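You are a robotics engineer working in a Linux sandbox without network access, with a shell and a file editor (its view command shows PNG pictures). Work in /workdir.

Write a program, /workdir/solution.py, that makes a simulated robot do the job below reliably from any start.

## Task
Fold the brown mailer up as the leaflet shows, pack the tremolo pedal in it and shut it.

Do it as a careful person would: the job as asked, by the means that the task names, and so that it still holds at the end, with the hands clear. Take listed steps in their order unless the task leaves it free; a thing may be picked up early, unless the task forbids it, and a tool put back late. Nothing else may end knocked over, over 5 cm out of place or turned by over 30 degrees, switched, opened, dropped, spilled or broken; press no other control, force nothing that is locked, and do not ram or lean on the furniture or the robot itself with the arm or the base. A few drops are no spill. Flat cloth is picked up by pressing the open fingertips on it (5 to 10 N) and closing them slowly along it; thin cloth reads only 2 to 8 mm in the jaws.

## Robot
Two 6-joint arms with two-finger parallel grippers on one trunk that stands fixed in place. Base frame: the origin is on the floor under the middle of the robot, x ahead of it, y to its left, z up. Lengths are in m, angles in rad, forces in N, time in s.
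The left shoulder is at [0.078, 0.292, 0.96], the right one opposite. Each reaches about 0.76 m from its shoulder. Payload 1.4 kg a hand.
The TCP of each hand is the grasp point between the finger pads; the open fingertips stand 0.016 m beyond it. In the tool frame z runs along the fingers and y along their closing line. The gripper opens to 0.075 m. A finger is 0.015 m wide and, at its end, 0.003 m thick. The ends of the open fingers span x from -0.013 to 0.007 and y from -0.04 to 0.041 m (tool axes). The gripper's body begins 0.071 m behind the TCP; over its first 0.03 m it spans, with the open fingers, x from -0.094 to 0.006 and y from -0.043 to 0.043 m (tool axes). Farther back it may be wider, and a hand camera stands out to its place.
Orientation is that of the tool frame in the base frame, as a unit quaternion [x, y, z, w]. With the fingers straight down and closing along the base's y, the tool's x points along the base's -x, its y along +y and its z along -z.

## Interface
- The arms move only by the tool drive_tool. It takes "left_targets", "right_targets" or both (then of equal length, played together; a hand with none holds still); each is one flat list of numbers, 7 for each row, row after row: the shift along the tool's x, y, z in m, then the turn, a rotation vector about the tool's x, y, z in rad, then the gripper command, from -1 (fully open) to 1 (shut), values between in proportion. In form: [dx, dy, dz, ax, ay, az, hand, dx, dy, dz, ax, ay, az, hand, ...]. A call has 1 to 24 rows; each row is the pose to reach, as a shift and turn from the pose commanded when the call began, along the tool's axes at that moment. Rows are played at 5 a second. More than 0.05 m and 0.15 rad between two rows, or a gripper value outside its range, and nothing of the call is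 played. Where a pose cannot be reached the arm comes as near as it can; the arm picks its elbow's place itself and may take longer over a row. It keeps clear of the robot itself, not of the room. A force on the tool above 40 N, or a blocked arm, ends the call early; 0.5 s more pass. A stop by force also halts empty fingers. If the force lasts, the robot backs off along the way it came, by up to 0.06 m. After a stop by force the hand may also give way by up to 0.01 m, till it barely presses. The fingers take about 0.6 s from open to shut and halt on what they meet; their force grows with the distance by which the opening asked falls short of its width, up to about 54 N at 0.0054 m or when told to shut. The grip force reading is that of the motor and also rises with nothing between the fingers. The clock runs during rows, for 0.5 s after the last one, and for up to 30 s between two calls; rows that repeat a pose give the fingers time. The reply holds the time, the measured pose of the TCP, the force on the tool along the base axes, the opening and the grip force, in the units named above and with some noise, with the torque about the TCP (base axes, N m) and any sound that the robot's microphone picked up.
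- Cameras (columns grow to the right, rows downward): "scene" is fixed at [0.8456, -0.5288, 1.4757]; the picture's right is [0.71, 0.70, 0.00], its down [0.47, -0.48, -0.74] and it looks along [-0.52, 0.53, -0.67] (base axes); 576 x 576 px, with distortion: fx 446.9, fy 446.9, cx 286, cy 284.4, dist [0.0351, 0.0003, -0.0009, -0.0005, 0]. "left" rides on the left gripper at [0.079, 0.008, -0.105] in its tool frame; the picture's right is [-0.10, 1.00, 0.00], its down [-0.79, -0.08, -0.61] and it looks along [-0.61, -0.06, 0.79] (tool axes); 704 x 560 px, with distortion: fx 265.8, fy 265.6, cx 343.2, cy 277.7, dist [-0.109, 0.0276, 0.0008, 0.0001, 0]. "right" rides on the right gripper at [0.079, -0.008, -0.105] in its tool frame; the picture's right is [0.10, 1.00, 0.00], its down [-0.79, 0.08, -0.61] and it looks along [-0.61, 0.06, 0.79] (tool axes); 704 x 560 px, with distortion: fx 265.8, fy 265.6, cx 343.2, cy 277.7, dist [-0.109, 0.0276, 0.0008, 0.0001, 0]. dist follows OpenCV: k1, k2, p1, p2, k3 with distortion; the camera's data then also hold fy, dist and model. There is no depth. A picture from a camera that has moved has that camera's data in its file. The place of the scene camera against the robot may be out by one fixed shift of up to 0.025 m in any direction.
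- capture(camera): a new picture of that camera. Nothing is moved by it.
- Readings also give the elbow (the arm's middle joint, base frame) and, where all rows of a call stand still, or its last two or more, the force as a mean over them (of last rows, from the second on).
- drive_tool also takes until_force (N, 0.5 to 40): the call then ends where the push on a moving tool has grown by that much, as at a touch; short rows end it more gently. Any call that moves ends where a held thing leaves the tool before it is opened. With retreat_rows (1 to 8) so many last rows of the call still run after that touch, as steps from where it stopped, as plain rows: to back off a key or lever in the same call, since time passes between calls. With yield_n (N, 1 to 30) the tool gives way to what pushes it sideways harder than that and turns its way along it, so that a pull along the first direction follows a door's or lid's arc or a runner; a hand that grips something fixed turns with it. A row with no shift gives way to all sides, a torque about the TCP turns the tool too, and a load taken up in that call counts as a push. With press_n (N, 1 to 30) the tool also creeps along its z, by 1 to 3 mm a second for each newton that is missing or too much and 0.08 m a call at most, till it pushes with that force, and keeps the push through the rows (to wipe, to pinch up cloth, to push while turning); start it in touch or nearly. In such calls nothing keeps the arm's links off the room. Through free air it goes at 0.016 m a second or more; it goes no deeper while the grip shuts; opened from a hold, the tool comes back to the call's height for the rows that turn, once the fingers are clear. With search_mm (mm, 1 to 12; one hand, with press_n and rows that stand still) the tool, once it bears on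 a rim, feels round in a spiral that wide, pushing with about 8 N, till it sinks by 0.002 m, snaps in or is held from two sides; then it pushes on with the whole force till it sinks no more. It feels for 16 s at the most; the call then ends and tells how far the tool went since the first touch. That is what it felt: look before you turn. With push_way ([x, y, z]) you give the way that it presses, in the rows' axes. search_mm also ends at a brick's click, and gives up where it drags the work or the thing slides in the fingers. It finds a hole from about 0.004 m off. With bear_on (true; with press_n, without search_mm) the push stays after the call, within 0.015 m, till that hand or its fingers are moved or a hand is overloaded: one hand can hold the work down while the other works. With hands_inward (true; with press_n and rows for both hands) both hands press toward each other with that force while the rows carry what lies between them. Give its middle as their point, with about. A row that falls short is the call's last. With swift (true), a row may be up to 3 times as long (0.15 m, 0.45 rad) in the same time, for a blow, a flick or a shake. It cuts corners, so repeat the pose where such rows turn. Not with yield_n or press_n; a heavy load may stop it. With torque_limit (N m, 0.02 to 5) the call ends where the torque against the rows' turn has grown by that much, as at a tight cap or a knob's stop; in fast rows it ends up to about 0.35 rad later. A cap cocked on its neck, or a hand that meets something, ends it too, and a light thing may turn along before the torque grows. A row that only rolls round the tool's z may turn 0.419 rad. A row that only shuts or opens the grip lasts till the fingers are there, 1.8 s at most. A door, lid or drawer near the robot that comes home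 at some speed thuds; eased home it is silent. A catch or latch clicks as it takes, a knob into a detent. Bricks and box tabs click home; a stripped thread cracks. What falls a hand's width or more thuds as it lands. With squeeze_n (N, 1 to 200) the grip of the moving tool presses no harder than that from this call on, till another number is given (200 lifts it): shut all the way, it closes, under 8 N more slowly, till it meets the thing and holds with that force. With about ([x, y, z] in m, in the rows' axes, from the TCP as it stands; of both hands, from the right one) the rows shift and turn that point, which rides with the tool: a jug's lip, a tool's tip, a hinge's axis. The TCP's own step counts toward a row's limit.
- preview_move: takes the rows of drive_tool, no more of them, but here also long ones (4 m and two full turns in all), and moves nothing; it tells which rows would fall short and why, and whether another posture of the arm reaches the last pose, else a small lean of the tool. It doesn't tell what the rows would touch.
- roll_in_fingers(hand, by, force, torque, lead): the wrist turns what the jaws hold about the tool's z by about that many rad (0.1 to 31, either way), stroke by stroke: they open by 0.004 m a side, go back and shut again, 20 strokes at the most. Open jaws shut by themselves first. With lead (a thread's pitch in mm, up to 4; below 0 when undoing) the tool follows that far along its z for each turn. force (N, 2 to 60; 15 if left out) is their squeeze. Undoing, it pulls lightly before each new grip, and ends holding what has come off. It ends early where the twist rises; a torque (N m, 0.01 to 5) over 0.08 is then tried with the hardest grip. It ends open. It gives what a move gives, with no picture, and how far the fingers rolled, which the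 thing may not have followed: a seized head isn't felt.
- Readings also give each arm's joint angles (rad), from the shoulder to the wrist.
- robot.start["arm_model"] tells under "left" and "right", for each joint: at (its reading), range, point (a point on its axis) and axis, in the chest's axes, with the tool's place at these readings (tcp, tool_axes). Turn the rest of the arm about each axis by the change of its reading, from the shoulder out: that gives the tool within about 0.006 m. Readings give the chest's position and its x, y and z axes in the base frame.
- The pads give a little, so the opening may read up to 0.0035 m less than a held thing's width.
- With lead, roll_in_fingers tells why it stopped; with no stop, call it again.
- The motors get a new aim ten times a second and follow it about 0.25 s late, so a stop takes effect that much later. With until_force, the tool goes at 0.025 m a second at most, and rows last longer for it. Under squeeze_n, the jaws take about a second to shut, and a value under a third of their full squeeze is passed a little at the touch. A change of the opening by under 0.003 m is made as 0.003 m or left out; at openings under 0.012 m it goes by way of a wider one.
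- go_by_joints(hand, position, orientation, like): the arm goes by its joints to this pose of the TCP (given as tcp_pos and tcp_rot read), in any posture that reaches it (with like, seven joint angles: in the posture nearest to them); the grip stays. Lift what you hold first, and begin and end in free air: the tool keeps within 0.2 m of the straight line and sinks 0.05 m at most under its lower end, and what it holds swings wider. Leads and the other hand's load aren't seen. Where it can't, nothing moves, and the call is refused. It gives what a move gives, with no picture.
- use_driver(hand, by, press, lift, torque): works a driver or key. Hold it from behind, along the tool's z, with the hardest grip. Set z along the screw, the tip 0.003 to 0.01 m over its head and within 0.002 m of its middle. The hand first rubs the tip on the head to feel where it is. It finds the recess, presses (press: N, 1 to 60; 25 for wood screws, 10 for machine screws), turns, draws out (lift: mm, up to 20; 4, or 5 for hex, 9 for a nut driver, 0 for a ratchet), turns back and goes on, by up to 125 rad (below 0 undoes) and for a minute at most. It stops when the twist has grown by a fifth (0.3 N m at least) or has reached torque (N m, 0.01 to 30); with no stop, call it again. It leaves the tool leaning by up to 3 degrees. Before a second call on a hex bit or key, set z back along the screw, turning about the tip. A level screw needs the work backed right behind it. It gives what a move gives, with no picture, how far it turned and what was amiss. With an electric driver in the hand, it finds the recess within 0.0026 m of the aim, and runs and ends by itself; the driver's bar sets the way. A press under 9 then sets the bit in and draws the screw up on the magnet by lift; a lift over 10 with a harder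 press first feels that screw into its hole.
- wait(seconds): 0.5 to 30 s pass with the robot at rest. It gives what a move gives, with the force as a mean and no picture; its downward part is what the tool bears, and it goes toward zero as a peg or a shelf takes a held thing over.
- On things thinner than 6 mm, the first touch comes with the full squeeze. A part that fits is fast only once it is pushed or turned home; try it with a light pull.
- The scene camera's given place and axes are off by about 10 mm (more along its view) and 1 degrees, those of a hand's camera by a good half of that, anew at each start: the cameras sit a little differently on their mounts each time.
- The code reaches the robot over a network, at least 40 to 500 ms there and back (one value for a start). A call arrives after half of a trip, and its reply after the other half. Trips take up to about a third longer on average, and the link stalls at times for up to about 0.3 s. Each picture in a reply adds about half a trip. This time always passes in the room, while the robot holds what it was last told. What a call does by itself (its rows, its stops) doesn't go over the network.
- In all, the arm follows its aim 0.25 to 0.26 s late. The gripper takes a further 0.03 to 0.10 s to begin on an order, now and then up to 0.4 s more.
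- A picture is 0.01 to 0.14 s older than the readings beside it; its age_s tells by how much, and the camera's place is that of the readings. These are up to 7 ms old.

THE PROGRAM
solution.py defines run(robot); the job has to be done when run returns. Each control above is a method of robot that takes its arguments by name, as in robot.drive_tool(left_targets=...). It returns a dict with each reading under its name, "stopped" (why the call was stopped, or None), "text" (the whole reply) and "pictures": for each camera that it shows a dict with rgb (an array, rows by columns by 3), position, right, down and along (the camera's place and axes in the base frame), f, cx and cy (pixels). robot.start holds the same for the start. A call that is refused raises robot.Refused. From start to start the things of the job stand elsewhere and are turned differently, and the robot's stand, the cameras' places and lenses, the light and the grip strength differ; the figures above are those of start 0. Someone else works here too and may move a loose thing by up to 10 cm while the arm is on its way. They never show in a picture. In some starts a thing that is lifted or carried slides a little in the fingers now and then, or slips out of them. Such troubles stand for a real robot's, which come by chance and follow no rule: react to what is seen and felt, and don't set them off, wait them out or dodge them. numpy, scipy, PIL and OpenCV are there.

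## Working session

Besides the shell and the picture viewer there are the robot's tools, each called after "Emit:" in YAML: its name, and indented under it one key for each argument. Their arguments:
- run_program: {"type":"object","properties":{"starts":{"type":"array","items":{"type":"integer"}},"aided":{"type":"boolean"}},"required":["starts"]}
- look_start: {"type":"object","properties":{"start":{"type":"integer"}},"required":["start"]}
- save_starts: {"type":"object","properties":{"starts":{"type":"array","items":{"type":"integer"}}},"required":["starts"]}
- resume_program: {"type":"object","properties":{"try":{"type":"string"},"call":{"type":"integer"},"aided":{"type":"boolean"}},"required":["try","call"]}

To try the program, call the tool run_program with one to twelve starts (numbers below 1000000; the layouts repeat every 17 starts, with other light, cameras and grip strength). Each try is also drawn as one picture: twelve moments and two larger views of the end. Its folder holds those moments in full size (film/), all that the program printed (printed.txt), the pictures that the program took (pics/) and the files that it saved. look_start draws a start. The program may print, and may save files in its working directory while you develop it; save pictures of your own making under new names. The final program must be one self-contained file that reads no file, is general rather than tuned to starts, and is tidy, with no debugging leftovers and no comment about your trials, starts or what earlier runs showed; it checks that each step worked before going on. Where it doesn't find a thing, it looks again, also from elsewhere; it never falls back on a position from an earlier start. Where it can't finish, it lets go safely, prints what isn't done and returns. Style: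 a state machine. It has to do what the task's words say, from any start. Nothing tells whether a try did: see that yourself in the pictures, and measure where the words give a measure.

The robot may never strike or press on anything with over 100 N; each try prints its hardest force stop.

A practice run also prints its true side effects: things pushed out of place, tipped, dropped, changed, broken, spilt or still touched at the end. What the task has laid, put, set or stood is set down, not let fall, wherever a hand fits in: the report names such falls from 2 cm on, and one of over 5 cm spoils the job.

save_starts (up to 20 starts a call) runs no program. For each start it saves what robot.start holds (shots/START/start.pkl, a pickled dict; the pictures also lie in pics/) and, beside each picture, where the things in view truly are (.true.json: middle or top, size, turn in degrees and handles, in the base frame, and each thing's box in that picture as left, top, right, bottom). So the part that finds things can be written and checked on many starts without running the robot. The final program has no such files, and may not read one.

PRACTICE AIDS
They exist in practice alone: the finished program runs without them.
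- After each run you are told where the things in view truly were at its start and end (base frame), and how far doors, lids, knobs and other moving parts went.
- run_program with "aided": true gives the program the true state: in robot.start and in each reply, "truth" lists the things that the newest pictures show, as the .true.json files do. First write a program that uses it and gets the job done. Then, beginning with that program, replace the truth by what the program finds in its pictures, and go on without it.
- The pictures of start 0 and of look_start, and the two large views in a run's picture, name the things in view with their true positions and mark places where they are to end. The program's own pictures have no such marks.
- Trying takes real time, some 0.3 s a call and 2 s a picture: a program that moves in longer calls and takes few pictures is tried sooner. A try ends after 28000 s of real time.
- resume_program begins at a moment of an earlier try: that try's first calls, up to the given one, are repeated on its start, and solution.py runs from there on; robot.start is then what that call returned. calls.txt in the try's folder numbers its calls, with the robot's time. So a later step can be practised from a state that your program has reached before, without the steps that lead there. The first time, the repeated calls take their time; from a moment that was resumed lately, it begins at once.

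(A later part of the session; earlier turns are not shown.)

View /workdir/tmp/a.png

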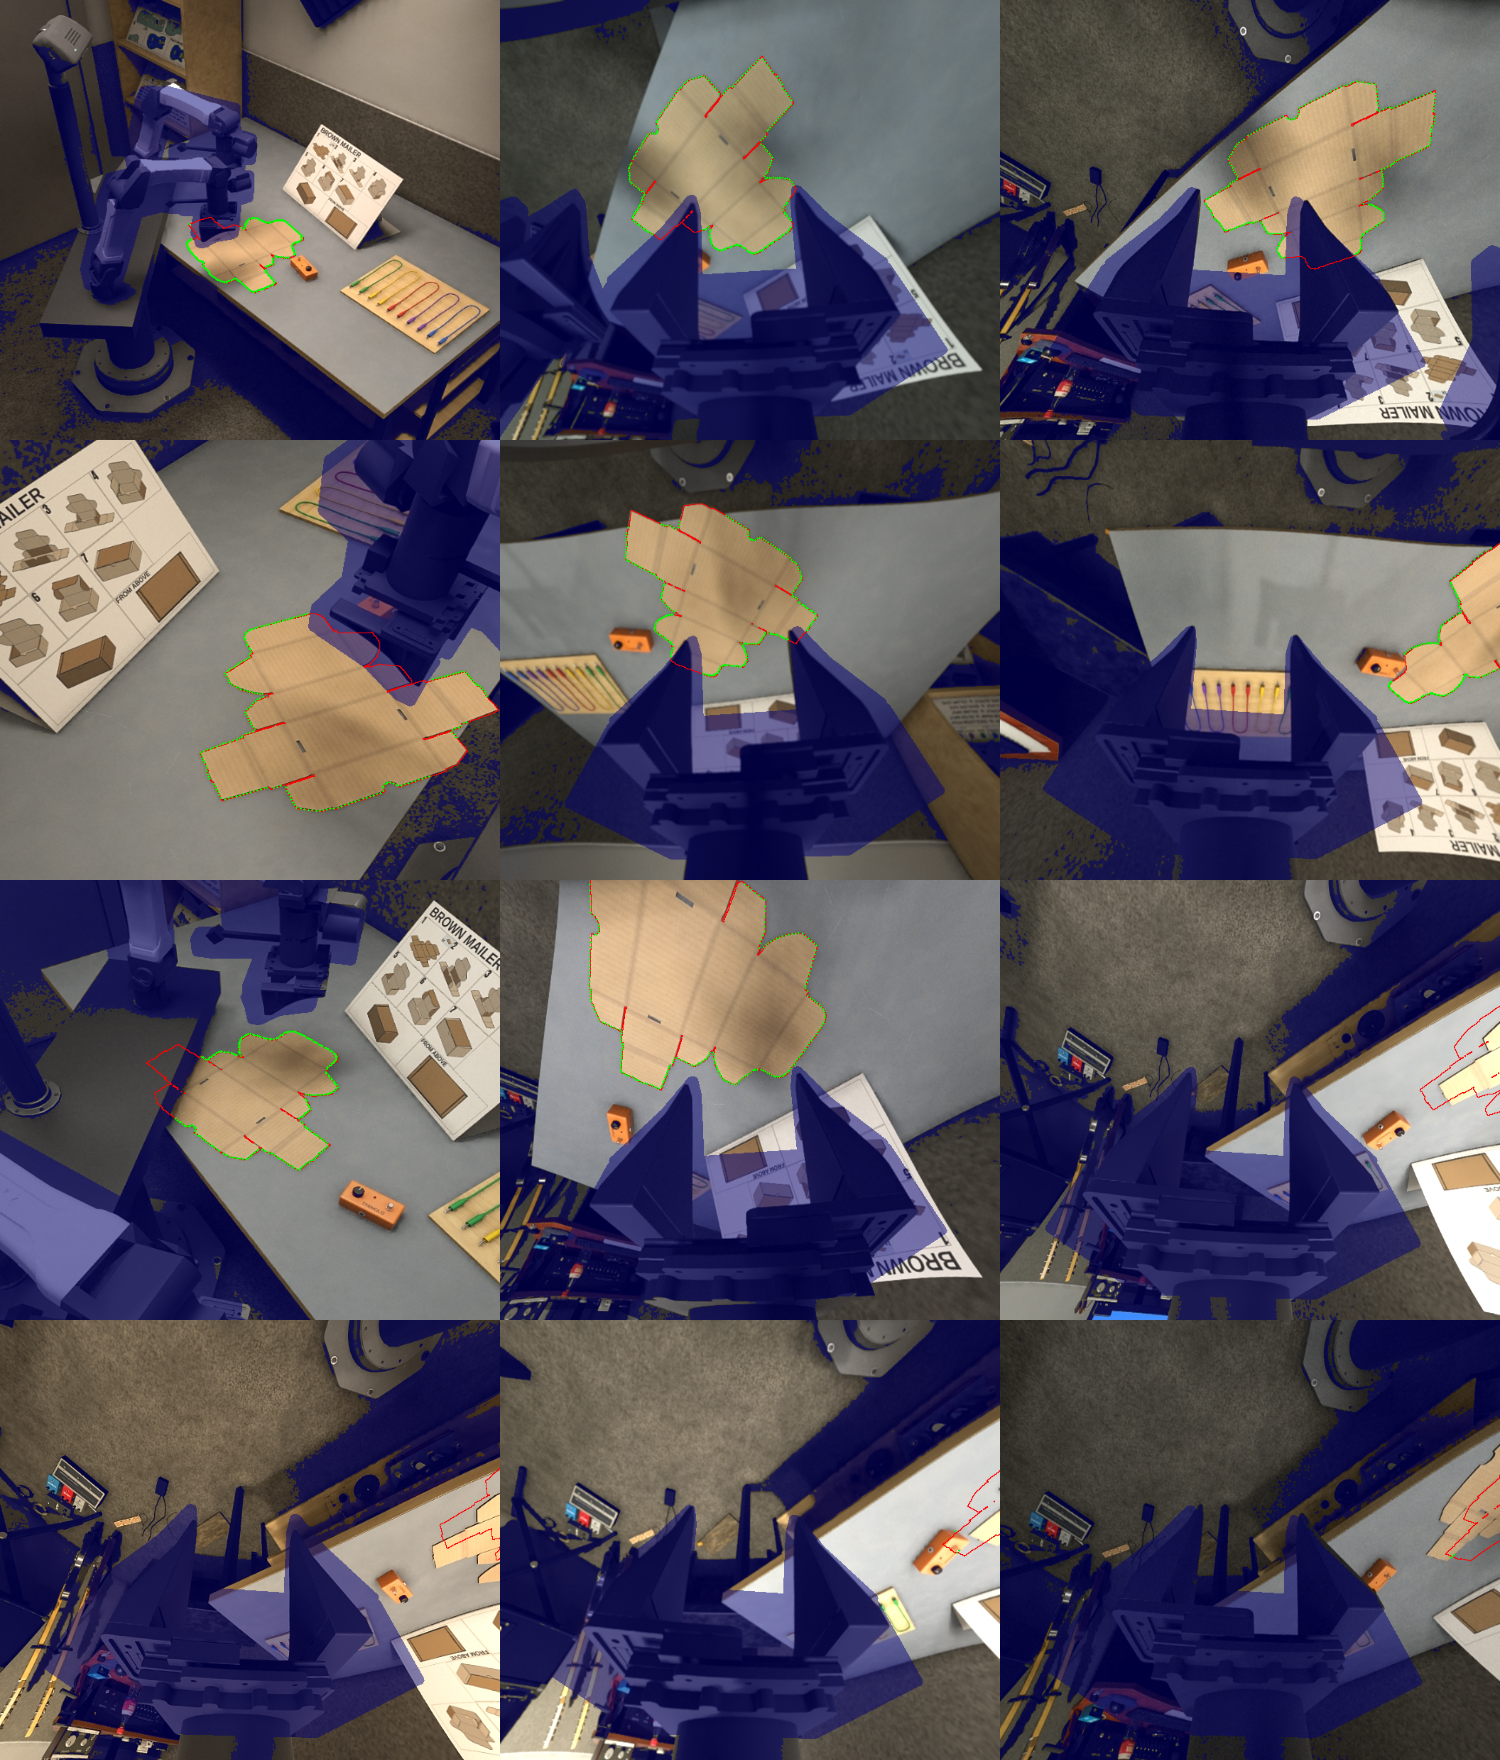

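```bash
cd /workdir/dev; wc -l src/*.py *.py *.sh; cat src/a_base.py
```

```text
  386 src/a_base.py
  224 src/b_sight.py
   85 src/b_teyes.py
  286 src/c_job.py
   18 body.py
   15 body2.py
   92 clear.py
   85 exp.py
   26 fing.py
   50 fit0.py
   44 fit1.py
   37 fit2.py
   36 geo.py
   93 harness.py
   11 head.py
   70 lib0.py
   11 model.py
   15 mont.py
   22 poses.py
   45 scan.py
   15 top.py
   15 top2.py
   31 util.py
    2 fk.sh
    9 v.sh
    3 w.sh
 1726 total
import re
from dataclasses import dataclass

import cv2
import numpy as np
from scipy.ndimage import map_coordinates
from scipy.optimize import least_squares
from scipy.spatial.transform import Rotation

LEFT, RIGHT = 1, -1
NAME = {LEFT: "left", RIGHT: "right"}
TABLE_Z = 740.0


class Failed(Exception):
    """The job cannot be finished."""


class Hitch(Exception):
    """A step did not work, and may be tried again."""


# ---------------------------------------------------------------- poses

def rotation(vector):
    return cv2.Rodrigues(np.asarray(vector, float))[0]


def rotation_vector(R):
    return Rotation.from_matrix(R).as_rotvec()


def rx(degrees):
    return rotation([np.radians(degrees), 0, 0])


def ry(degrees):
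    return rotation([0, np.radians(degrees), 0])


def rz(degrees):
    return rotation([0, 0, np.radians(degrees)])


def pose(p=(0, 0, 0), R=np.eye(3)):
    T = np.eye(4)
    T[:3, :3], T[:3, 3] = R, p
    return T


def inverse(T):
    return pose(-T[:3, :3].T @ T[:3, 3], T[:3, :3].T)


def apply(T, points):
    return np.asarray(points, float) @ T[:3, :3].T + T[:3, 3]


def flat_pose(x, y, degrees):
    """A frame that lies on the table."""
    return pose([x, y, TABLE_Z], rz(degrees))


def heading(T):
    return np.degrees(np.arctan2(T[1, 0], T[0, 0]))


def nearest_rotation(R):
    u, _, vt = np.linalg.svd(R)
    return u @ vt


# ---------------------------------------------------------------- the mailer

CARD = 2.7
WALL_U, WALL_END, LID_END, TUCK_END = 46.4, 104.5, 194.0, 246.0
EAR_V, EAR_END, WING_V = 80.0, 123.0, 72.2
OUTER_V, TOP_V, INNER_V, SIDE_END = 83.3, 141.4, 148.0, 204.7
HEIGHT = WALL_END - WALL_U


@dataclass
class Panel:
    parent: object      # key of the panel that it hangs on
    hinge: tuple        # a point of its crease, in the flat blank
    axis: tuple         # the axis about which it folds
    outline: np.ndarray


def make_panels():
    def whole(half):
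        half = np.array(half, float)
        return np.vstack([half, half[::-1] * [1, -1]])

    notch = [(-WALL_END, 10.5), (-100.5, 9.7), (-97.1, 7.4), (-94.8, 4), (-94, 1)]
    tuck = [(TUCK_END, 48), (244.6, 55.5), (240.4, 62), (234.2, 66), (227, 67.5), (LID_END, 67.5)]
    ear = np.array([(50, EAR_V), (50, 120), (53, EAR_END), (86.3, EAR_END), (101.3, 98), (102, EAR_V)])
    wing = np.array([(107, WING_V), (110, 87), (117.6, 100), (130, 112), (145, 121.3), (169.2, 121.3),
                     (187.2, WING_V)])
    outer = np.array([(47.7, OUTER_V), (47.7, TOP_V), (-47.7, TOP_V), (-47.7, OUTER_V)])
    top = np.array([(43.5, TOP_V), (43.5, INNER_V), (-43.5, INNER_V), (-43.5, TOP_V)])
    inner = np.array([(43.5, INNER_V), (41, SIDE_END), (9, SIDE_END), (9, 207), (-9, 207), (-9, SIDE_END),
                      (-41, SIDE_END), (-43.5, INNER_V)])
    panels = {
        "base": Panel(None, (0, 0), (0, 0), whole([(WALL_U, OUTER_V), (-WALL_U, OUTER_V)])),
        "front": Panel("base", (-WALL_U, 0), (0, 1), whole([(-WALL_U, EAR_V), (-WALL_END, EAR_V)] + notch)),
        "back": Panel("base", (WALL_U, 0), (0, -1), whole([(WALL_END, EAR_V), (WALL_U, EAR_V)])),
        "lid": Panel("back", (WALL_END, 0), (0, -1), whole([(LID_END, WING_V), (WALL_END, WING_V)])),
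        "tuck": Panel("lid", (LID_END, 0), (0, -1), whole(tuck)),
    }
    for s in (LEFT, RIGHT):
        panels["front ear", s] = Panel("front", (0, s * EAR_V), (s, 0), ear * [-1, s])
        panels["back ear", s] = Panel("back", (0, s * EAR_V), (s, 0), ear * [1, s])
        panels["wing", s] = Panel("lid", (0, s * WING_V), (s, 0), wing * [1, s])
        panels["outer", s] = Panel("base", (0, s * OUTER_V), (s, 0), outer * [1, s])
        panels["top", s] = Panel(("outer", s), (0, s * TOP_V), (s, 0), top * [1, s])
        panels["inner", s] = Panel(("top", s), (0, s * INNER_V), (s, 0), inner * [1, s])
    return panels


PANELS = make_panels()


def panel_poses(angles):
    """For each panel, the motion that takes it from the flat blank to where these crease angles put it."""
    poses = {"base": np.eye(4)}
    for key, panel in PANELS.items():
        if panel.parent:
            R = rotation(np.radians(angles.get(key, 0.0)) * np.array([*panel.axis, 0]))
            hinge = np.array([*panel.hinge, CARD / 2])
            poses[key] = poses[panel.parent] @ pose(hinge - R @ hinge, R)
    return poses


# ---------------------------------------------------------------- the arms

TIP = pose([1, 0, 16])      # midway between the fingertips, in the tool frame
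OPEN = 75.0
COMPLIANCE = 1e-3 / np.array([240, 300, 250, 15, 13.5, 10])      # of the joints, rad per N mm
LINK_MASS = (1.47, 0.98, 0.47, 0.4, 0.7)
MOVING_JOINTS = [0, 1, 3, 4, 5, 6]
FINGER = ([(7, 3, 16), (-6, 3, 16), (-40, 11, -20), (10, 11, -20)],
          [(-40, 11, -20), (10, 11, -20), (15, 23, -55), (-90, 23, -55), (-90, 20, -46)])      # x, thickness, z


@dataclass
class Row:
    commanded: np.ndarray   # the pose that the arm is told
    goal: np.ndarray        # the pose that the fingertips are to take by it
    width: float
    force: np.ndarray       # what they are to exert
    contact: np.ndarray     # and where, in their own frame


class Arm:
    """Kinematics of one arm, with the corrections that take its readings to where it truly is."""

    def __init__(self, start, side):
        self.name = NAME[side]
        model = start["arm_model"][self.name]
        chest = pose(np.array(start["chest position"]) * 1000, nearest_rotation(np.array(start["chest axes"]).T))
        self.home = np.array(model["at"])[MOVING_JOINTS]
        self.limits = np.array(model["range"])[MOVING_JOINTS]
        self.points = apply(chest, np.array(model["point"])[MOVING_JOINTS] * 1000)
        axes = np.array(model["axis"])[MOVING_JOINTS] @ chest[:3, :3].T
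        self.axes = axes / np.linalg.norm(axes, axis=1)[:, None]
        self.tool = chest @ pose(np.array(model["tcp"]) * 1000, nearest_rotation(np.array(model["tool_axes"]).T))
        self.offset, self.sag = np.zeros(6), np.zeros(6)
        self.stand = np.eye(4)
        self.read(start)
        self.mount = inverse(self.reading) @ camera_place(start["pictures"][self.name])
        self.stay(OPEN)

    def read(self, reply):
        self.reading = pose(np.array(reply[self.name + "_tcp_pos"]) * 1000,
                            Rotation.from_quat(reply[self.name + "_tcp_rot"]).as_matrix())
        self.q = self.solve(self.reading, np.array(reply[self.name + "_joint angles"])[MOVING_JOINTS])[0]
        self.felt = np.array(reply[self.name + "_wrist_force"])
        self.opening = reply[self.name + "_width"] * 1000

    def stay(self, width=None):
        """Take the measured pose as the commanded one."""
        self.commanded = self.reading
        self.row = Row(self.reading, self.tip(), self.row.width if width is None else width, np.zeros(3), np.zeros(3))

    def chain(self, q):
        T, points, axes = np.eye(4), [], []
        for point, axis, angle in zip(self.points, self.axes, q - self.home):
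            points.append(apply(T, point))
            axes.append(T[:3, :3] @ axis)
            R = rotation(axis * angle)
            T = T @ pose(point - R @ point, R)
        return T @ self.tool, np.array(points), np.array(axes)

    def solve(self, target, q):
        """Joint angles near q for a pose of the tool, and the miss in mm that remains."""
        q = np.array(q, float)
        for _ in range(40):
            T, points, axes = self.chain(q)
            miss = np.r_[target[:3, 3] - T[:3, 3], 200 * rotation_vector(target[:3, :3] @ T[:3, :3].T)]
            if np.abs(miss).max() < 0.01:
                break
            J = np.vstack([np.cross(axes, T[:3, 3] - points).T, 200 * axes.T])
            step = np.linalg.solve(J.T @ J + 10 * np.eye(6), J.T @ miss)
            q += step * min(1, 0.4 / np.abs(step).max())
        return q, np.linalg.norm(miss)

    def weight_torques(self, q):
        T, points, axes = self.chain(q)
        centres = [*((points[1:4] + points[2:5]) / 2), points[5], apply(T, [-40, 0, -110])]
        torques = np.zeros(6)
        for link, (centre, mass) in enumerate(zip(centres, LINK_MASS), 2):
            torques[:link] += np.sum(np.cross(centre - points[:link], [0, 0, -9.81e-3 * mass]) * axes[:link], 1)
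        return torques

    def true_tool(self, q):
        return self.stand @ self.chain(q + self.offset + self.sag * self.weight_torques(q))[0]

    def tip(self):
        return self.true_tool(self.q) @ TIP

    def joints_for(self, tip, q, force=np.zeros(3), contact=np.zeros(3)):
        """The joint angles to ask for so that the fingertips are at tip and push with force at contact."""
        q, miss = self.solve(inverse(self.stand) @ tip @ inverse(TIP), q)
        T, points, axes = self.chain(q)
        strain = COMPLIANCE * (np.cross(axes, apply(T @ TIP, contact) - points) @ force)
        return q - self.offset - self.sag * self.weight_torques(q) + strain, miss

    def parts(self):
        """Points round each convex part of the arm."""
        T = self.true_tool(self.q)
        parts = [[(x, y, z) for x in (-94, 12) for y in (-63, 63) for z in (-55, -85)]]
        for sign in (-1, 1):
            parts += [[(x, sign * (self.opening / 2 + y * thickness), z) for x, thickness, z in piece for y in (0, 1)]
                      for piece in FINGER]
        parts = [apply(T, part) for part in parts]
        _, points, axes = self.chain(self.q + self.offset)
        centres = [apply(T, [-44, 0, -100])]
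        for point, axis in zip(points[4:0:-1], axes[4:0:-1]):
            centres.append(point + axis * ((centres[-1] - point) @ axis))
        rods = [(a, b, 38) for a, b in zip(centres, centres[1:])]
        rods += [(centres[1] - 70 * axes[4], centres[1] + 70 * axes[4], 28), (*apply(T, [(0, 0, -130), (90, 0, -118)]), 14)]
        cube = np.array([(x, y, z) for x in (-1, 1) for y in (-1, 1) for z in (-1, 1)])
        return parts + [np.r_[a + size * cube, b + size * cube] for a, b, size in rods]

    def room(self, q):
        """How far the tightest joint is from its end, in degrees."""
        return np.degrees(np.minimum(q - self.limits[:, 0], self.limits[:, 1] - q).min())


def tilt(out=0, back=0, yaw=0, turn=0):
    """A hand's orientation: fingers down, turned by yaw, leant toward +u (back), then toward -v (out), turned again."""
    return rz(turn) @ rx(out) @ ry(back) @ rz(yaw) @ np.diag([-1.0, 1, -1])


@dataclass
class Way:
    """A waypoint in the mailer's frame. What is left out stays as it is."""
    p: object = None        # where the working point of the fingers goes
    R: object = None
    width: float = None
    force: object = None    # what the fingers are to exert there
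    finger: int = 0         # the working point is on the tip of this finger (along the tool's y), 0: between them
    x: float = 0.0          # and this far along the tip


class Body:
    """Moves the hands in the mailer's frame. Moves are written for its right side and mirrored for the left."""

    def __init__(self, robot):
        self.robot = robot
        self.arms = {side: Arm(robot.start, side) for side in (LEFT, RIGHT)}
        self.box = np.eye(4)
        self.side = RIGHT
        self.clicked = False

    @property
    def work(self):
        return self.arms[self.side]

    @property
    def hold(self):
        return self.arms[-self.side]

    def mirrored(self, T):
        flip = np.diag([1.0, -self.side, 1, 1])
        return flip @ T @ flip

    def to_world(self, T):
        return self.box @ self.mirrored(T)

    def to_box(self, T):
        return self.mirrored(inverse(self.box) @ T)

    def box_vector(self, vector):
        return self.box[:3, :3].T @ vector * [1, -self.side, 1]

    def where(self, arm, finger=0, x=0.0):
        return apply(self.to_box(arm.tip()), [x, finger * arm.row.width / 2, 0])

    def call(self, name, **arguments):
        reply = getattr(self.robot, name)(**arguments)
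        for arm in self.arms.values():
            if arm.name + "_tcp_pos" in reply:
                arm.read(reply)
        return reply

    def plan(self, arm, ways, step, turn):
        """The rows that take an arm through the waypoints."""
        rows, q, last = [], arm.q, arm.row
        mirror = np.array([1, -self.side, 1])
        for way in ways:
            T, force = self.to_box(last.goal), self.box_vector(last.force)
            R, width, push = (new if new is not None else old for new, old in
                              ((way.R, T[:3, :3]), (way.width, last.width), (way.force, force)))
            start = apply(T, [way.x, way.finger * last.width / 2, 0])
            shift = np.zeros(3) if way.p is None else np.array(way.p, float) - start
            spin = rotation_vector(T[:3, :3].T @ R)
            contact = last.contact if way.p is None else np.array([way.x, way.finger * width / 2, 0]) * mirror
            count = int(np.ceil(max(np.linalg.norm(shift) / step, np.degrees(np.linalg.norm(spin)) / turn,
                                    np.linalg.norm(push - force) / 3,
                                    np.linalg.norm(contact - last.contact) * np.linalg.norm(force) / 250,
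                                    abs(width - last.width) / (8 if way.finger else 25), 0.5)))
            for t in np.arange(1, count + 1) / count:
                opening = last.width + t * (width - last.width)
                R_t = T[:3, :3] @ rotation(t * spin)
                goal = self.to_world(pose(start + t * shift - R_t @ [way.x, way.finger * opening / 2, 0], R_t))
                row = Row(None, goal, opening, self.box[:3, :3] @ ((force + t * (push - force)) * mirror),
                          last.contact + t * (contact - last.contact))
                q, _ = arm.joints_for(goal, q, row.force, row.contact)
                row.commanded = arm.chain(q)[0]
                rows.append(row)
            last = rows[-1]
        return rows

    def move(self, work=(), hold=(), step=25.0, turn=7.0, settle=0, **options):
        """Play waypoints for either hand or both."""
        plans = {arm: self.plan(arm, ways, step, turn) if ways else [arm.row]
                 for arm, ways in ((self.work, work), (self.hold, hold))}
        steps = [{arm: rows[min(k, len(rows) - 1)] for arm, rows in plans.items()}
                 for k in range(max(map(len, plans.values())) + settle)]
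        while steps:
            targets, done = self.targets(steps)
            reply = self.call("drive_tool", **options,
                              **{arm.name + "_targets": numbers(arm, rows) for arm, rows in targets.items()})
            self.clicked |= "click" in reply["text"]
            if reply["stopped"] and "left the tool" in reply["text"]:
                steps = steps[done[int(re.search(r"in row (\d+)", reply["text"])[1]) - 1] - 1:]
                for arm in plans:
                    arm.commanded = arm.reading
            elif reply["stopped"]:
                for arm in plans:
                    arm.stay()
                raise Hitch("a move was stopped: " + reply["stopped"])
            else:
                for arm in plans:
                    arm.row = steps[done[-1] - 1][arm]
                    arm.commanded = arm.row.commanded
                steps = steps[done[-1]:]
                if "out of reach" in reply["text"]:
                    raise Hitch("a pose was out of reach")

    def targets(self, steps):
        """As many of the steps as fit into one call, cut into short enough rows; and the step that each row is of."""
        last = {arm: arm.commanded for arm in steps[0]}
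        rows, done = {arm: [] for arm in last}, []
        for number, step in enumerate(steps, 1):
            changes = {arm: inverse(last[arm]) @ row.commanded for arm, row in step.items()}
            count = 1 + int(max(max(np.linalg.norm(T[:3, 3]) / 45, np.linalg.norm(rotation_vector(T[:3, :3])) / 0.14)
                                for T in changes.values()))
            if len(done) + count > 24:
                break
            for arm, T in changes.items():
                rows[arm] += [(last[arm] @ pose(t * T[:3, 3], rotation(t * rotation_vector(T[:3, :3]))), step[arm].width)
                              for t in np.arange(1, count + 1) / count]
                last[arm] = step[arm].commanded
            done += [number] * count
        return {arm: rows[arm] for arm in rows if any(step[arm] is not arm.row for step in steps)
                or arm.commanded is not arm.row.commanded}, done


def numbers(arm, rows):
    """Poses and openings in the form that drive_tool takes."""
    changes = [(inverse(arm.commanded) @ T, width) for T, width in rows]
    return [float(n) for T, width in changes
            for n in (*T[:3, 3] / 1000, *rotation_vector(T[:3, :3]), 1 - 2 * width / OPEN)]
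```

```bash
cd /workdir/dev; cat src/b_sight.py src/b_teyes.py
```

```text
# ---------------------------------------------------------------- pictures

CARD_WARMTH, PEDAL_WARMTH = 0.47, 0.8       # log(red / blue) over that of the table


class Picture:
    """A picture reduced to the warmth of its colours, blank where it is dark or shows the robot."""

    def __init__(self, data, place, play, robot_parts):
        self.data, self.place = data, place
        self.play = np.repeat([play[0], np.radians(play[1])], 3)        # how far the camera may be off
        rgb = cv2.GaussianBlur(data["rgb"].astype(np.float32), (0, 0), 0.7) + 4
        hidden = np.zeros(rgb.shape[:2], np.uint8)
        for part in robot_parts:
            if apply(inverse(place), part)[:, 2].min() > 15:
                hull = cv2.convexHull(self.project(part).astype(np.int32))
                cv2.fillConvexPoly(hidden, hull, 1)
                cv2.polylines(hidden, [hull], True, 1, 7)
        warmth, light = np.log(rgb[..., 0] / rgb[..., 2]), rgb.mean(2)
        self.known = (hidden == 0) & (light > 0.27 * np.percentile(light, 90))
        values = warmth[self.known] if self.known.any() else np.zeros(1)
        self.warmth = warmth - np.median(values[values < np.percentile(values, 8) + 0.07])
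        self.maps = {}

    def project(self, points, place=None):
        p = apply(inverse(self.place if place is None else place), points)
        x, y = np.moveaxis(np.clip(p[..., :2] / np.maximum(p[..., 2:], 1e-3), -2.6, 2.6), -1, 0)
        k1, k2, p1, p2, k3 = self.data["dist"]
        r2 = x * x + y * y
        gain = 1 + r2 * (k1 + r2 * (k2 + r2 * k3))
        return np.stack([self.data["f"] * (x * gain + 2 * p1 * x * y + p2 * (r2 + 2 * x * x)) + self.data["cx"],
                         self.data["fy"] * (y * gain + p1 * (r2 + 2 * y * y) + 2 * p2 * x * y) + self.data["cy"]], -1)

    def likeness(self, thing):
        """1 where a pixel has the thing's colour, -1 where it has not, 0 where that can't be told."""
        if thing not in self.maps:
            self.maps[thing] = (np.clip(thing.colour(self.warmth), -1, 1) * self.known).astype(np.float32)
        return self.maps[thing]

    def sample(self, thing, pixels):
        return map_coordinates(self.likeness(thing), [pixels[..., 1], pixels[..., 0]], order=1)


def camera_place(data):
    return pose(np.array(data["position"]) * 1000,
                nearest_rotation(np.array([data["right"], data["down"], data["along"]], float).T))


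# ---------------------------------------------------------------- finding things by their outlines

class Thing:
    """Flat faces on the table. A state is a dict with x, y, turn and the angles of its creases."""

    def __init__(self, outlines, thickness, face_poses, colour):
        self.face_poses, self.colour = face_poses, colour
        self.faces, self.spans, first = {}, [], 0
        for key, outline in outlines.items():
            rim = []
            for corner, side in zip(outline, np.roll(outline, -1, 0) - outline):
                length = np.linalg.norm(side)
                count = int(length / 5) + 1
                rim += [[(*corner + side * t / count, thickness / 2), (*side / length, 0), (0, 0, thickness / 2)]
                        for t in range(count)]
            self.faces[key] = np.array(rim)
            self.spans.append(slice(first, first + len(rim)))
            first += len(rim)

    def rim(self, state):
        """Points round all faces in the base frame, the way along at each, and half the thickness across."""
        T = state_pose(state)
        poses = self.face_poses(state)
        rims = []
        for key, rim in self.faces.items():
            P = T @ poses[key]
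            rims.append(rim @ P[:3, :3].T + [P[:3, 3], (0, 0, 0), (0, 0, 0)])
        return np.concatenate(rims).transpose(1, 0, 2)

    def cover(self, picture, rims, place=None):
        """The pixels that faces with these rims cover."""
        mask = np.zeros(picture.known.shape, np.uint8)
        for rim in rims:
            pixels = np.round(picture.project(rim, place) * 8).astype(np.int32)
            for span in self.spans:
                cv2.fillPoly(mask, [pixels[span]], 1, shift=3)
        return mask


def state_pose(state):
    return flat_pose(state["x"], state["y"], state["turn"])


def pose_state(T):
    return {"x": T[0, 3], "y": T[1, 3], "turn": heading(T)}


def block(size):
    """A block with the pedal's colour, its length along y."""
    outlines, poses = {}, {}
    for axis, R in enumerate((ry(90), rx(90), np.eye(3))):
        for sign in (-1, 1):
            outlines[axis, sign] = np.array([(1, 1), (-1, 1), (-1, -1), (1, -1)]) * np.abs(R.T @ size)[:2] / 2
            poses[axis, sign] = pose(np.array(size) / 2 * (sign * np.eye(3)[axis] + [0, 0, 1]), R)
    thing = Thing(outlines, 0, lambda state: poses, lambda warmth: (warmth - PEDAL_WARMTH) / 0.25)
    thing.size = size
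    return thing


MAILER = Thing({key: panel.outline for key, panel in PANELS.items()}, CARD, panel_poses,
               lambda warmth: (2 * warmth / CARD_WARMTH - 1) * (warmth < PEDAL_WARMTH))
PEDAL, PEDAL_ON_SIDE = block((44, 94, 32)), block((32, 94, 44))


def overlap(pictures, thing, state):
    """For each picture, how many more of the pixels that the thing would cover have its colour than not."""
    points = thing.rim(state)[:1]
    return np.array([picture.likeness(thing)[thing.cover(picture, points) > 0].sum() for picture in pictures])


def climb(pictures, thing, state, spread):
    """Change the state, by steps that begin as large as spread, till the thing covers its colour best."""
    weights = 1 / (500.0 + np.array([thing.cover(picture, thing.rim(state)[:1]).sum() for picture in pictures]))
    best = overlap(pictures, thing, state) @ weights
    for scale in (1, 1, 0.5, 0.5, 0.25):
        for key, step in spread.items():
            for sign in (1, -1):
                for _ in range(3):
                    trial = {**state, key: state.get(key, 0) + sign * scale * step}
                    score = overlap(pictures, thing, trial) @ weights
                    if score < best + 2e-4:
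                        break
                    state, best = trial, score
    return state


def sweep(pictures, thing, state, reach, turns):
    """Likely states within reach of the given one, the best first."""
    points = thing.rim({**state, "x": 0, "y": 0, "turn": 0})[0] - [0, 0, TABLE_Z]
    points = np.concatenate([(0.7 * points[span] + 0.3 * points[span].mean(0))[::6] for span in thing.spans])
    steps = np.arange(-reach, reach + 1, 15)
    places = np.array([(state["x"] + a, state["y"] + b, TABLE_Z) for a in steps for b in steps])
    found = []
    for turn in state["turn"] + np.array(turns):
        cloud = places[:, None] + points @ rz(turn).T
        scores = sum(picture.sample(thing, picture.project(cloud)).mean(1) for picture in pictures)
        x, y, _ = places[scores.argmax()]
        found.append((scores.max(), {**state, "x": x, "y": y, "turn": turn}))
    return [state for _, state in sorted(found, key=lambda item: -item[0])]


def match_edges(picture, place, thing, rim, reach):
    """Pair points of the thing's silhouette with the nearest edges in the picture."""
    points, along, across = rim
    cover = thing.cover(picture, (points + across, points - across), place)
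    middle = picture.project(points, place)
    normals = (picture.project(points + along, place) - middle)[:, ::-1] * [1, -1]
    normals /= np.linalg.norm(normals, axis=1)[:, None] + 1e-12
    sides = np.sign(np.sum((picture.project(points + across, place) - middle) * normals, 1))
    index, sides, normals = np.tile(np.arange(len(points)), 2), np.r_[sides, -sides][:, None], np.r_[normals, -normals]
    pixels = picture.project(points[index] + sides * across[index], place)

    def beside(offsets):
        return pixels[:, None] + np.array(offsets)[:, None] * normals[:, None]

    probes = beside([-2, 2, 4])
    covered = map_coordinates(cover, [probes[..., 1], probes[..., 0]], order=0, cval=1)
    keep = (covered == [1, 0, 0]).all(1)
    index, sides, normals, pixels = index[keep], sides[keep], normals[keep], pixels[keep]
    offsets = np.arange(-reach - 2, reach + 2.6, 0.5)
    values = picture.sample(thing, beside(offsets))
    before, after, offsets = values[:, 4:-5], values[:, 5:-4], offsets[4:-5]
    edges = (before > 0) & (after <= 0) & (values[:, :-9] > 0.3) & (values[:, 9:] < -0.3)
    offsets = np.where(edges, offsets + 0.5 * before / np.maximum(before - after, 1e-6), np.inf)
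    offsets = offsets[np.arange(len(offsets)), np.abs(offsets).argmin(1)]
    hit = np.isfinite(offsets)
    missed = ~hit & (np.abs(picture.sample(thing, beside([-3, 3]))) > 0.5).all(1)
    return index[hit], sides[hit], normals[hit], pixels[hit] + offsets[hit, None] * normals[hit], missed.sum()


def nudged(place, change):
    return place @ pose(change[:3], rotation(change[3:]))


@dataclass
class Sighting:
    state: dict
    places: list            # of the cameras
    covariance: np.ndarray  # of the free parts of the state, then of those places
    hits: int               # points of the silhouette that lie on an edge
    share: float            # their share among those that could be told

    def good(self, hits=60, share=0.7):
        return self.hits >= hits and self.share >= share


def fit(pictures, thing, state, spread):
    """Lay the silhouette on the edges, by changing what spread names and the places of the cameras."""
    scales = np.concatenate([list(spread.values()), *[picture.play for picture in pictures]])

    def unpack(x):
        x = x * scales
        return ({**state, **{key: state.get(key, 0) + change for key, change in zip(spread, x)}},
                [nudged(picture.place, change) for picture, change in zip(pictures, x[len(spread):].reshape(-1, 6))])

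    def gaps(x):
        trial, places = unpack(x)
        points, _, across = thing.rim(trial)
        return np.concatenate([np.sum((picture.project(points[index] + sides * across[index], place) - edges) * normals, 1)
                               for picture, place, (index, sides, normals, edges, _) in zip(pictures, places, matches)])

    x = np.zeros(len(scales))
    for reach in (16, 12, 8, 5, 4, 3, 3):
        trial, places = unpack(x)
        matches = [match_edges(picture, place, thing, thing.rim(trial), reach) for picture, place in zip(pictures, places)]
        gap = gaps(x)
        J = np.array([(gaps(x + change) - gap) / 1e-3 for change in np.eye(len(x)) * 1e-3]).T
        change = np.zeros(len(x))
        for _ in range(6):
            weights = 2.5 / reach ** 2 / (1 + ((gap + J @ change) / (0.3 * reach)) ** 2)
            information = J.T @ (J * weights[:, None]) + np.eye(len(x))
            change = -np.linalg.solve(information, J.T @ (weights * gap) + x)
        x += change
    hits = int(np.sum(np.abs(gaps(x)) < 2))
    return Sighting(*unpack(x), np.linalg.inv(information) * np.outer(scales, scales), hits,
                    hits / (1 + len(gap) + sum(match[-1] for match in matches)))
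WORK_PLACE = flat_pose(385, 60, 10)     # where both hands reach all parts of the flat blank
VIEWS = [((0, -170, 130), tilt(15)), ((-10, -135, 95), tilt(52)), ((-50, -135, 100), tilt(30, -32, 20)),
         ((-50, -130, 100), tilt(5, -25, 70)), ((-30, -135, 95), tilt(38, -10, 100, -15)),
         ((-20, -140, 110), tilt(42, 0, 145, -40)), ((50, -135, 115), tilt(12, -5, 130)), ((20, -135, 120), tilt(10, 0, 80)),
         ((30, -140, 110), tilt(35, 8, 25))]
PLACE_SPREAD = {"x": 8, "y": 8, "turn": 3}


class Eyes(Body):
    """Calibrates arms and cameras on the flat blank, and keeps track of the mailer and the pedal."""

    def __init__(self, robot):
        super().__init__(robot)
        self.scene_place = camera_place(robot.start["pictures"]["scene"])
        self.given = [arm.mount for arm in self.arms.values()] + [self.scene_place]
        self.mailer = pose_state(WORK_PLACE)
        self.pedal, self.pedal_shape = {"x": 540, "y": -100, "turn": 0}, PEDAL

    def picture(self, arm=None, play=(1.0, 0.25)):
        """A picture by that hand's camera, or else by the scene camera."""
        name = arm.name if arm else "scene"
        data = self.call("capture", camera=name)["pictures"][name]
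        return Picture(data, arm.true_tool(arm.q) @ arm.mount if arm else self.scene_place, play,
                       [part for each in self.arms.values() for part in each.parts()])

    def register(self, picture, state):
        """Find the flat blank in one picture, and the camera's place against it."""
        def refine(guess):
            guess = climb([picture], MAILER, guess, {"x": 16, "y": 16, "turn": 6})
            return fit([picture], MAILER, guess, {})

        sighting = refine(state)
        if not sighting.good(120, 0.8):
            guesses = sweep([picture], MAILER, state, 195, range(0, 360, 15))[:4]
            sighting = max([sighting, *map(refine, guesses)], key=lambda found: found.hits * found.share)
        return sighting if sighting.good(100, 0.75) else None

    def calibrate(self, views):
        """Look at the flat blank from several poses, and work out how arms and cameras differ from their readings."""
        self.box, self.side = WORK_PLACE, RIGHT
        flip = np.diag([1, -1, 1])
        seen = []
        for number, (p, R) in enumerate(views):
            self.move([Way(p, R, 0)], [Way(flip @ p, flip @ R @ flip, 0)], step=35, turn=7.5, settle=2)
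            for arm in [*self.arms.values(), None][:2 if number else 3]:
                sighting = self.register(self.picture(arm, (15, 3)), self.mailer)
                if sighting:
                    self.mailer = sighting.state
                    noise = sighting.covariance + np.diag(np.repeat([0.6, 0.003], 3) ** 2)
                    seen.append((arm, arm and arm.q, inverse(state_pose(sighting.state)) @ sighting.places[0],
                                 np.linalg.inv(np.linalg.cholesky(noise))))
        if min(sum(view[0] is arm for view in seen) for arm in self.arms.values()) < 0.6 * len(views):
            raise Hitch("the flat mailer was not seen well enough")
        return self.adjust(seen)

    def adjust(self, seen):
        """Fit the corrections of arms and cameras, and the blank's place, to these views of it."""
        arm_scales = np.r_[[0.04] * 6, 0, 0.001, 0.003, 0.005, 0.005, 0.002, 3, 3, 3, 6, 6, 12, 0.01, 0.01, 0.01]
        scales = np.r_[arm_scales, arm_scales, 25, 25, 25, 0.02, 0.02, 0.02, 200, 200, 50]
        start = self.mailer

        def misfits(x):
            x = x * scales
            for arm, mount, own in zip(self.arms.values(), self.given, x[:42].reshape(2, -1)):
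                arm.offset, arm.sag, arm.stand, arm.mount = own[:6], own[6:12], pose(own[12:15]), nudged(mount, own[15:])
            self.scene_place = nudged(self.given[2], x[42:48])
            self.mailer = {key: start[key] + change for key, change in zip(PLACE_SPREAD, x[48:])}
            result = []
            for arm, q, place, weight in seen:
                T = inverse(state_pose(self.mailer) @ place) @ (arm.true_tool(q) @ arm.mount if arm else self.scene_place)
                result.append(weight @ np.r_[T[:3, 3], rotation_vector(T[:3, :3])])
            return np.array(result)

        def softened(x):
            misfit = misfits(x)
            return np.r_[(misfit / (1 + np.sum(misfit ** 2, 1, keepdims=True) / 20) ** 0.25).ravel(), x]

        x = least_squares(softened, np.zeros(len(scales)), max_nfev=12).x
        misfit = np.linalg.norm(misfits(x), axis=1)
        for arm in self.arms.values():
            arm.stay()
        self.box = state_pose(self.mailer)
        if np.mean(misfit > 9) > 0.25:
            raise Hitch("the views of the mailer don't agree")
        return misfit
```

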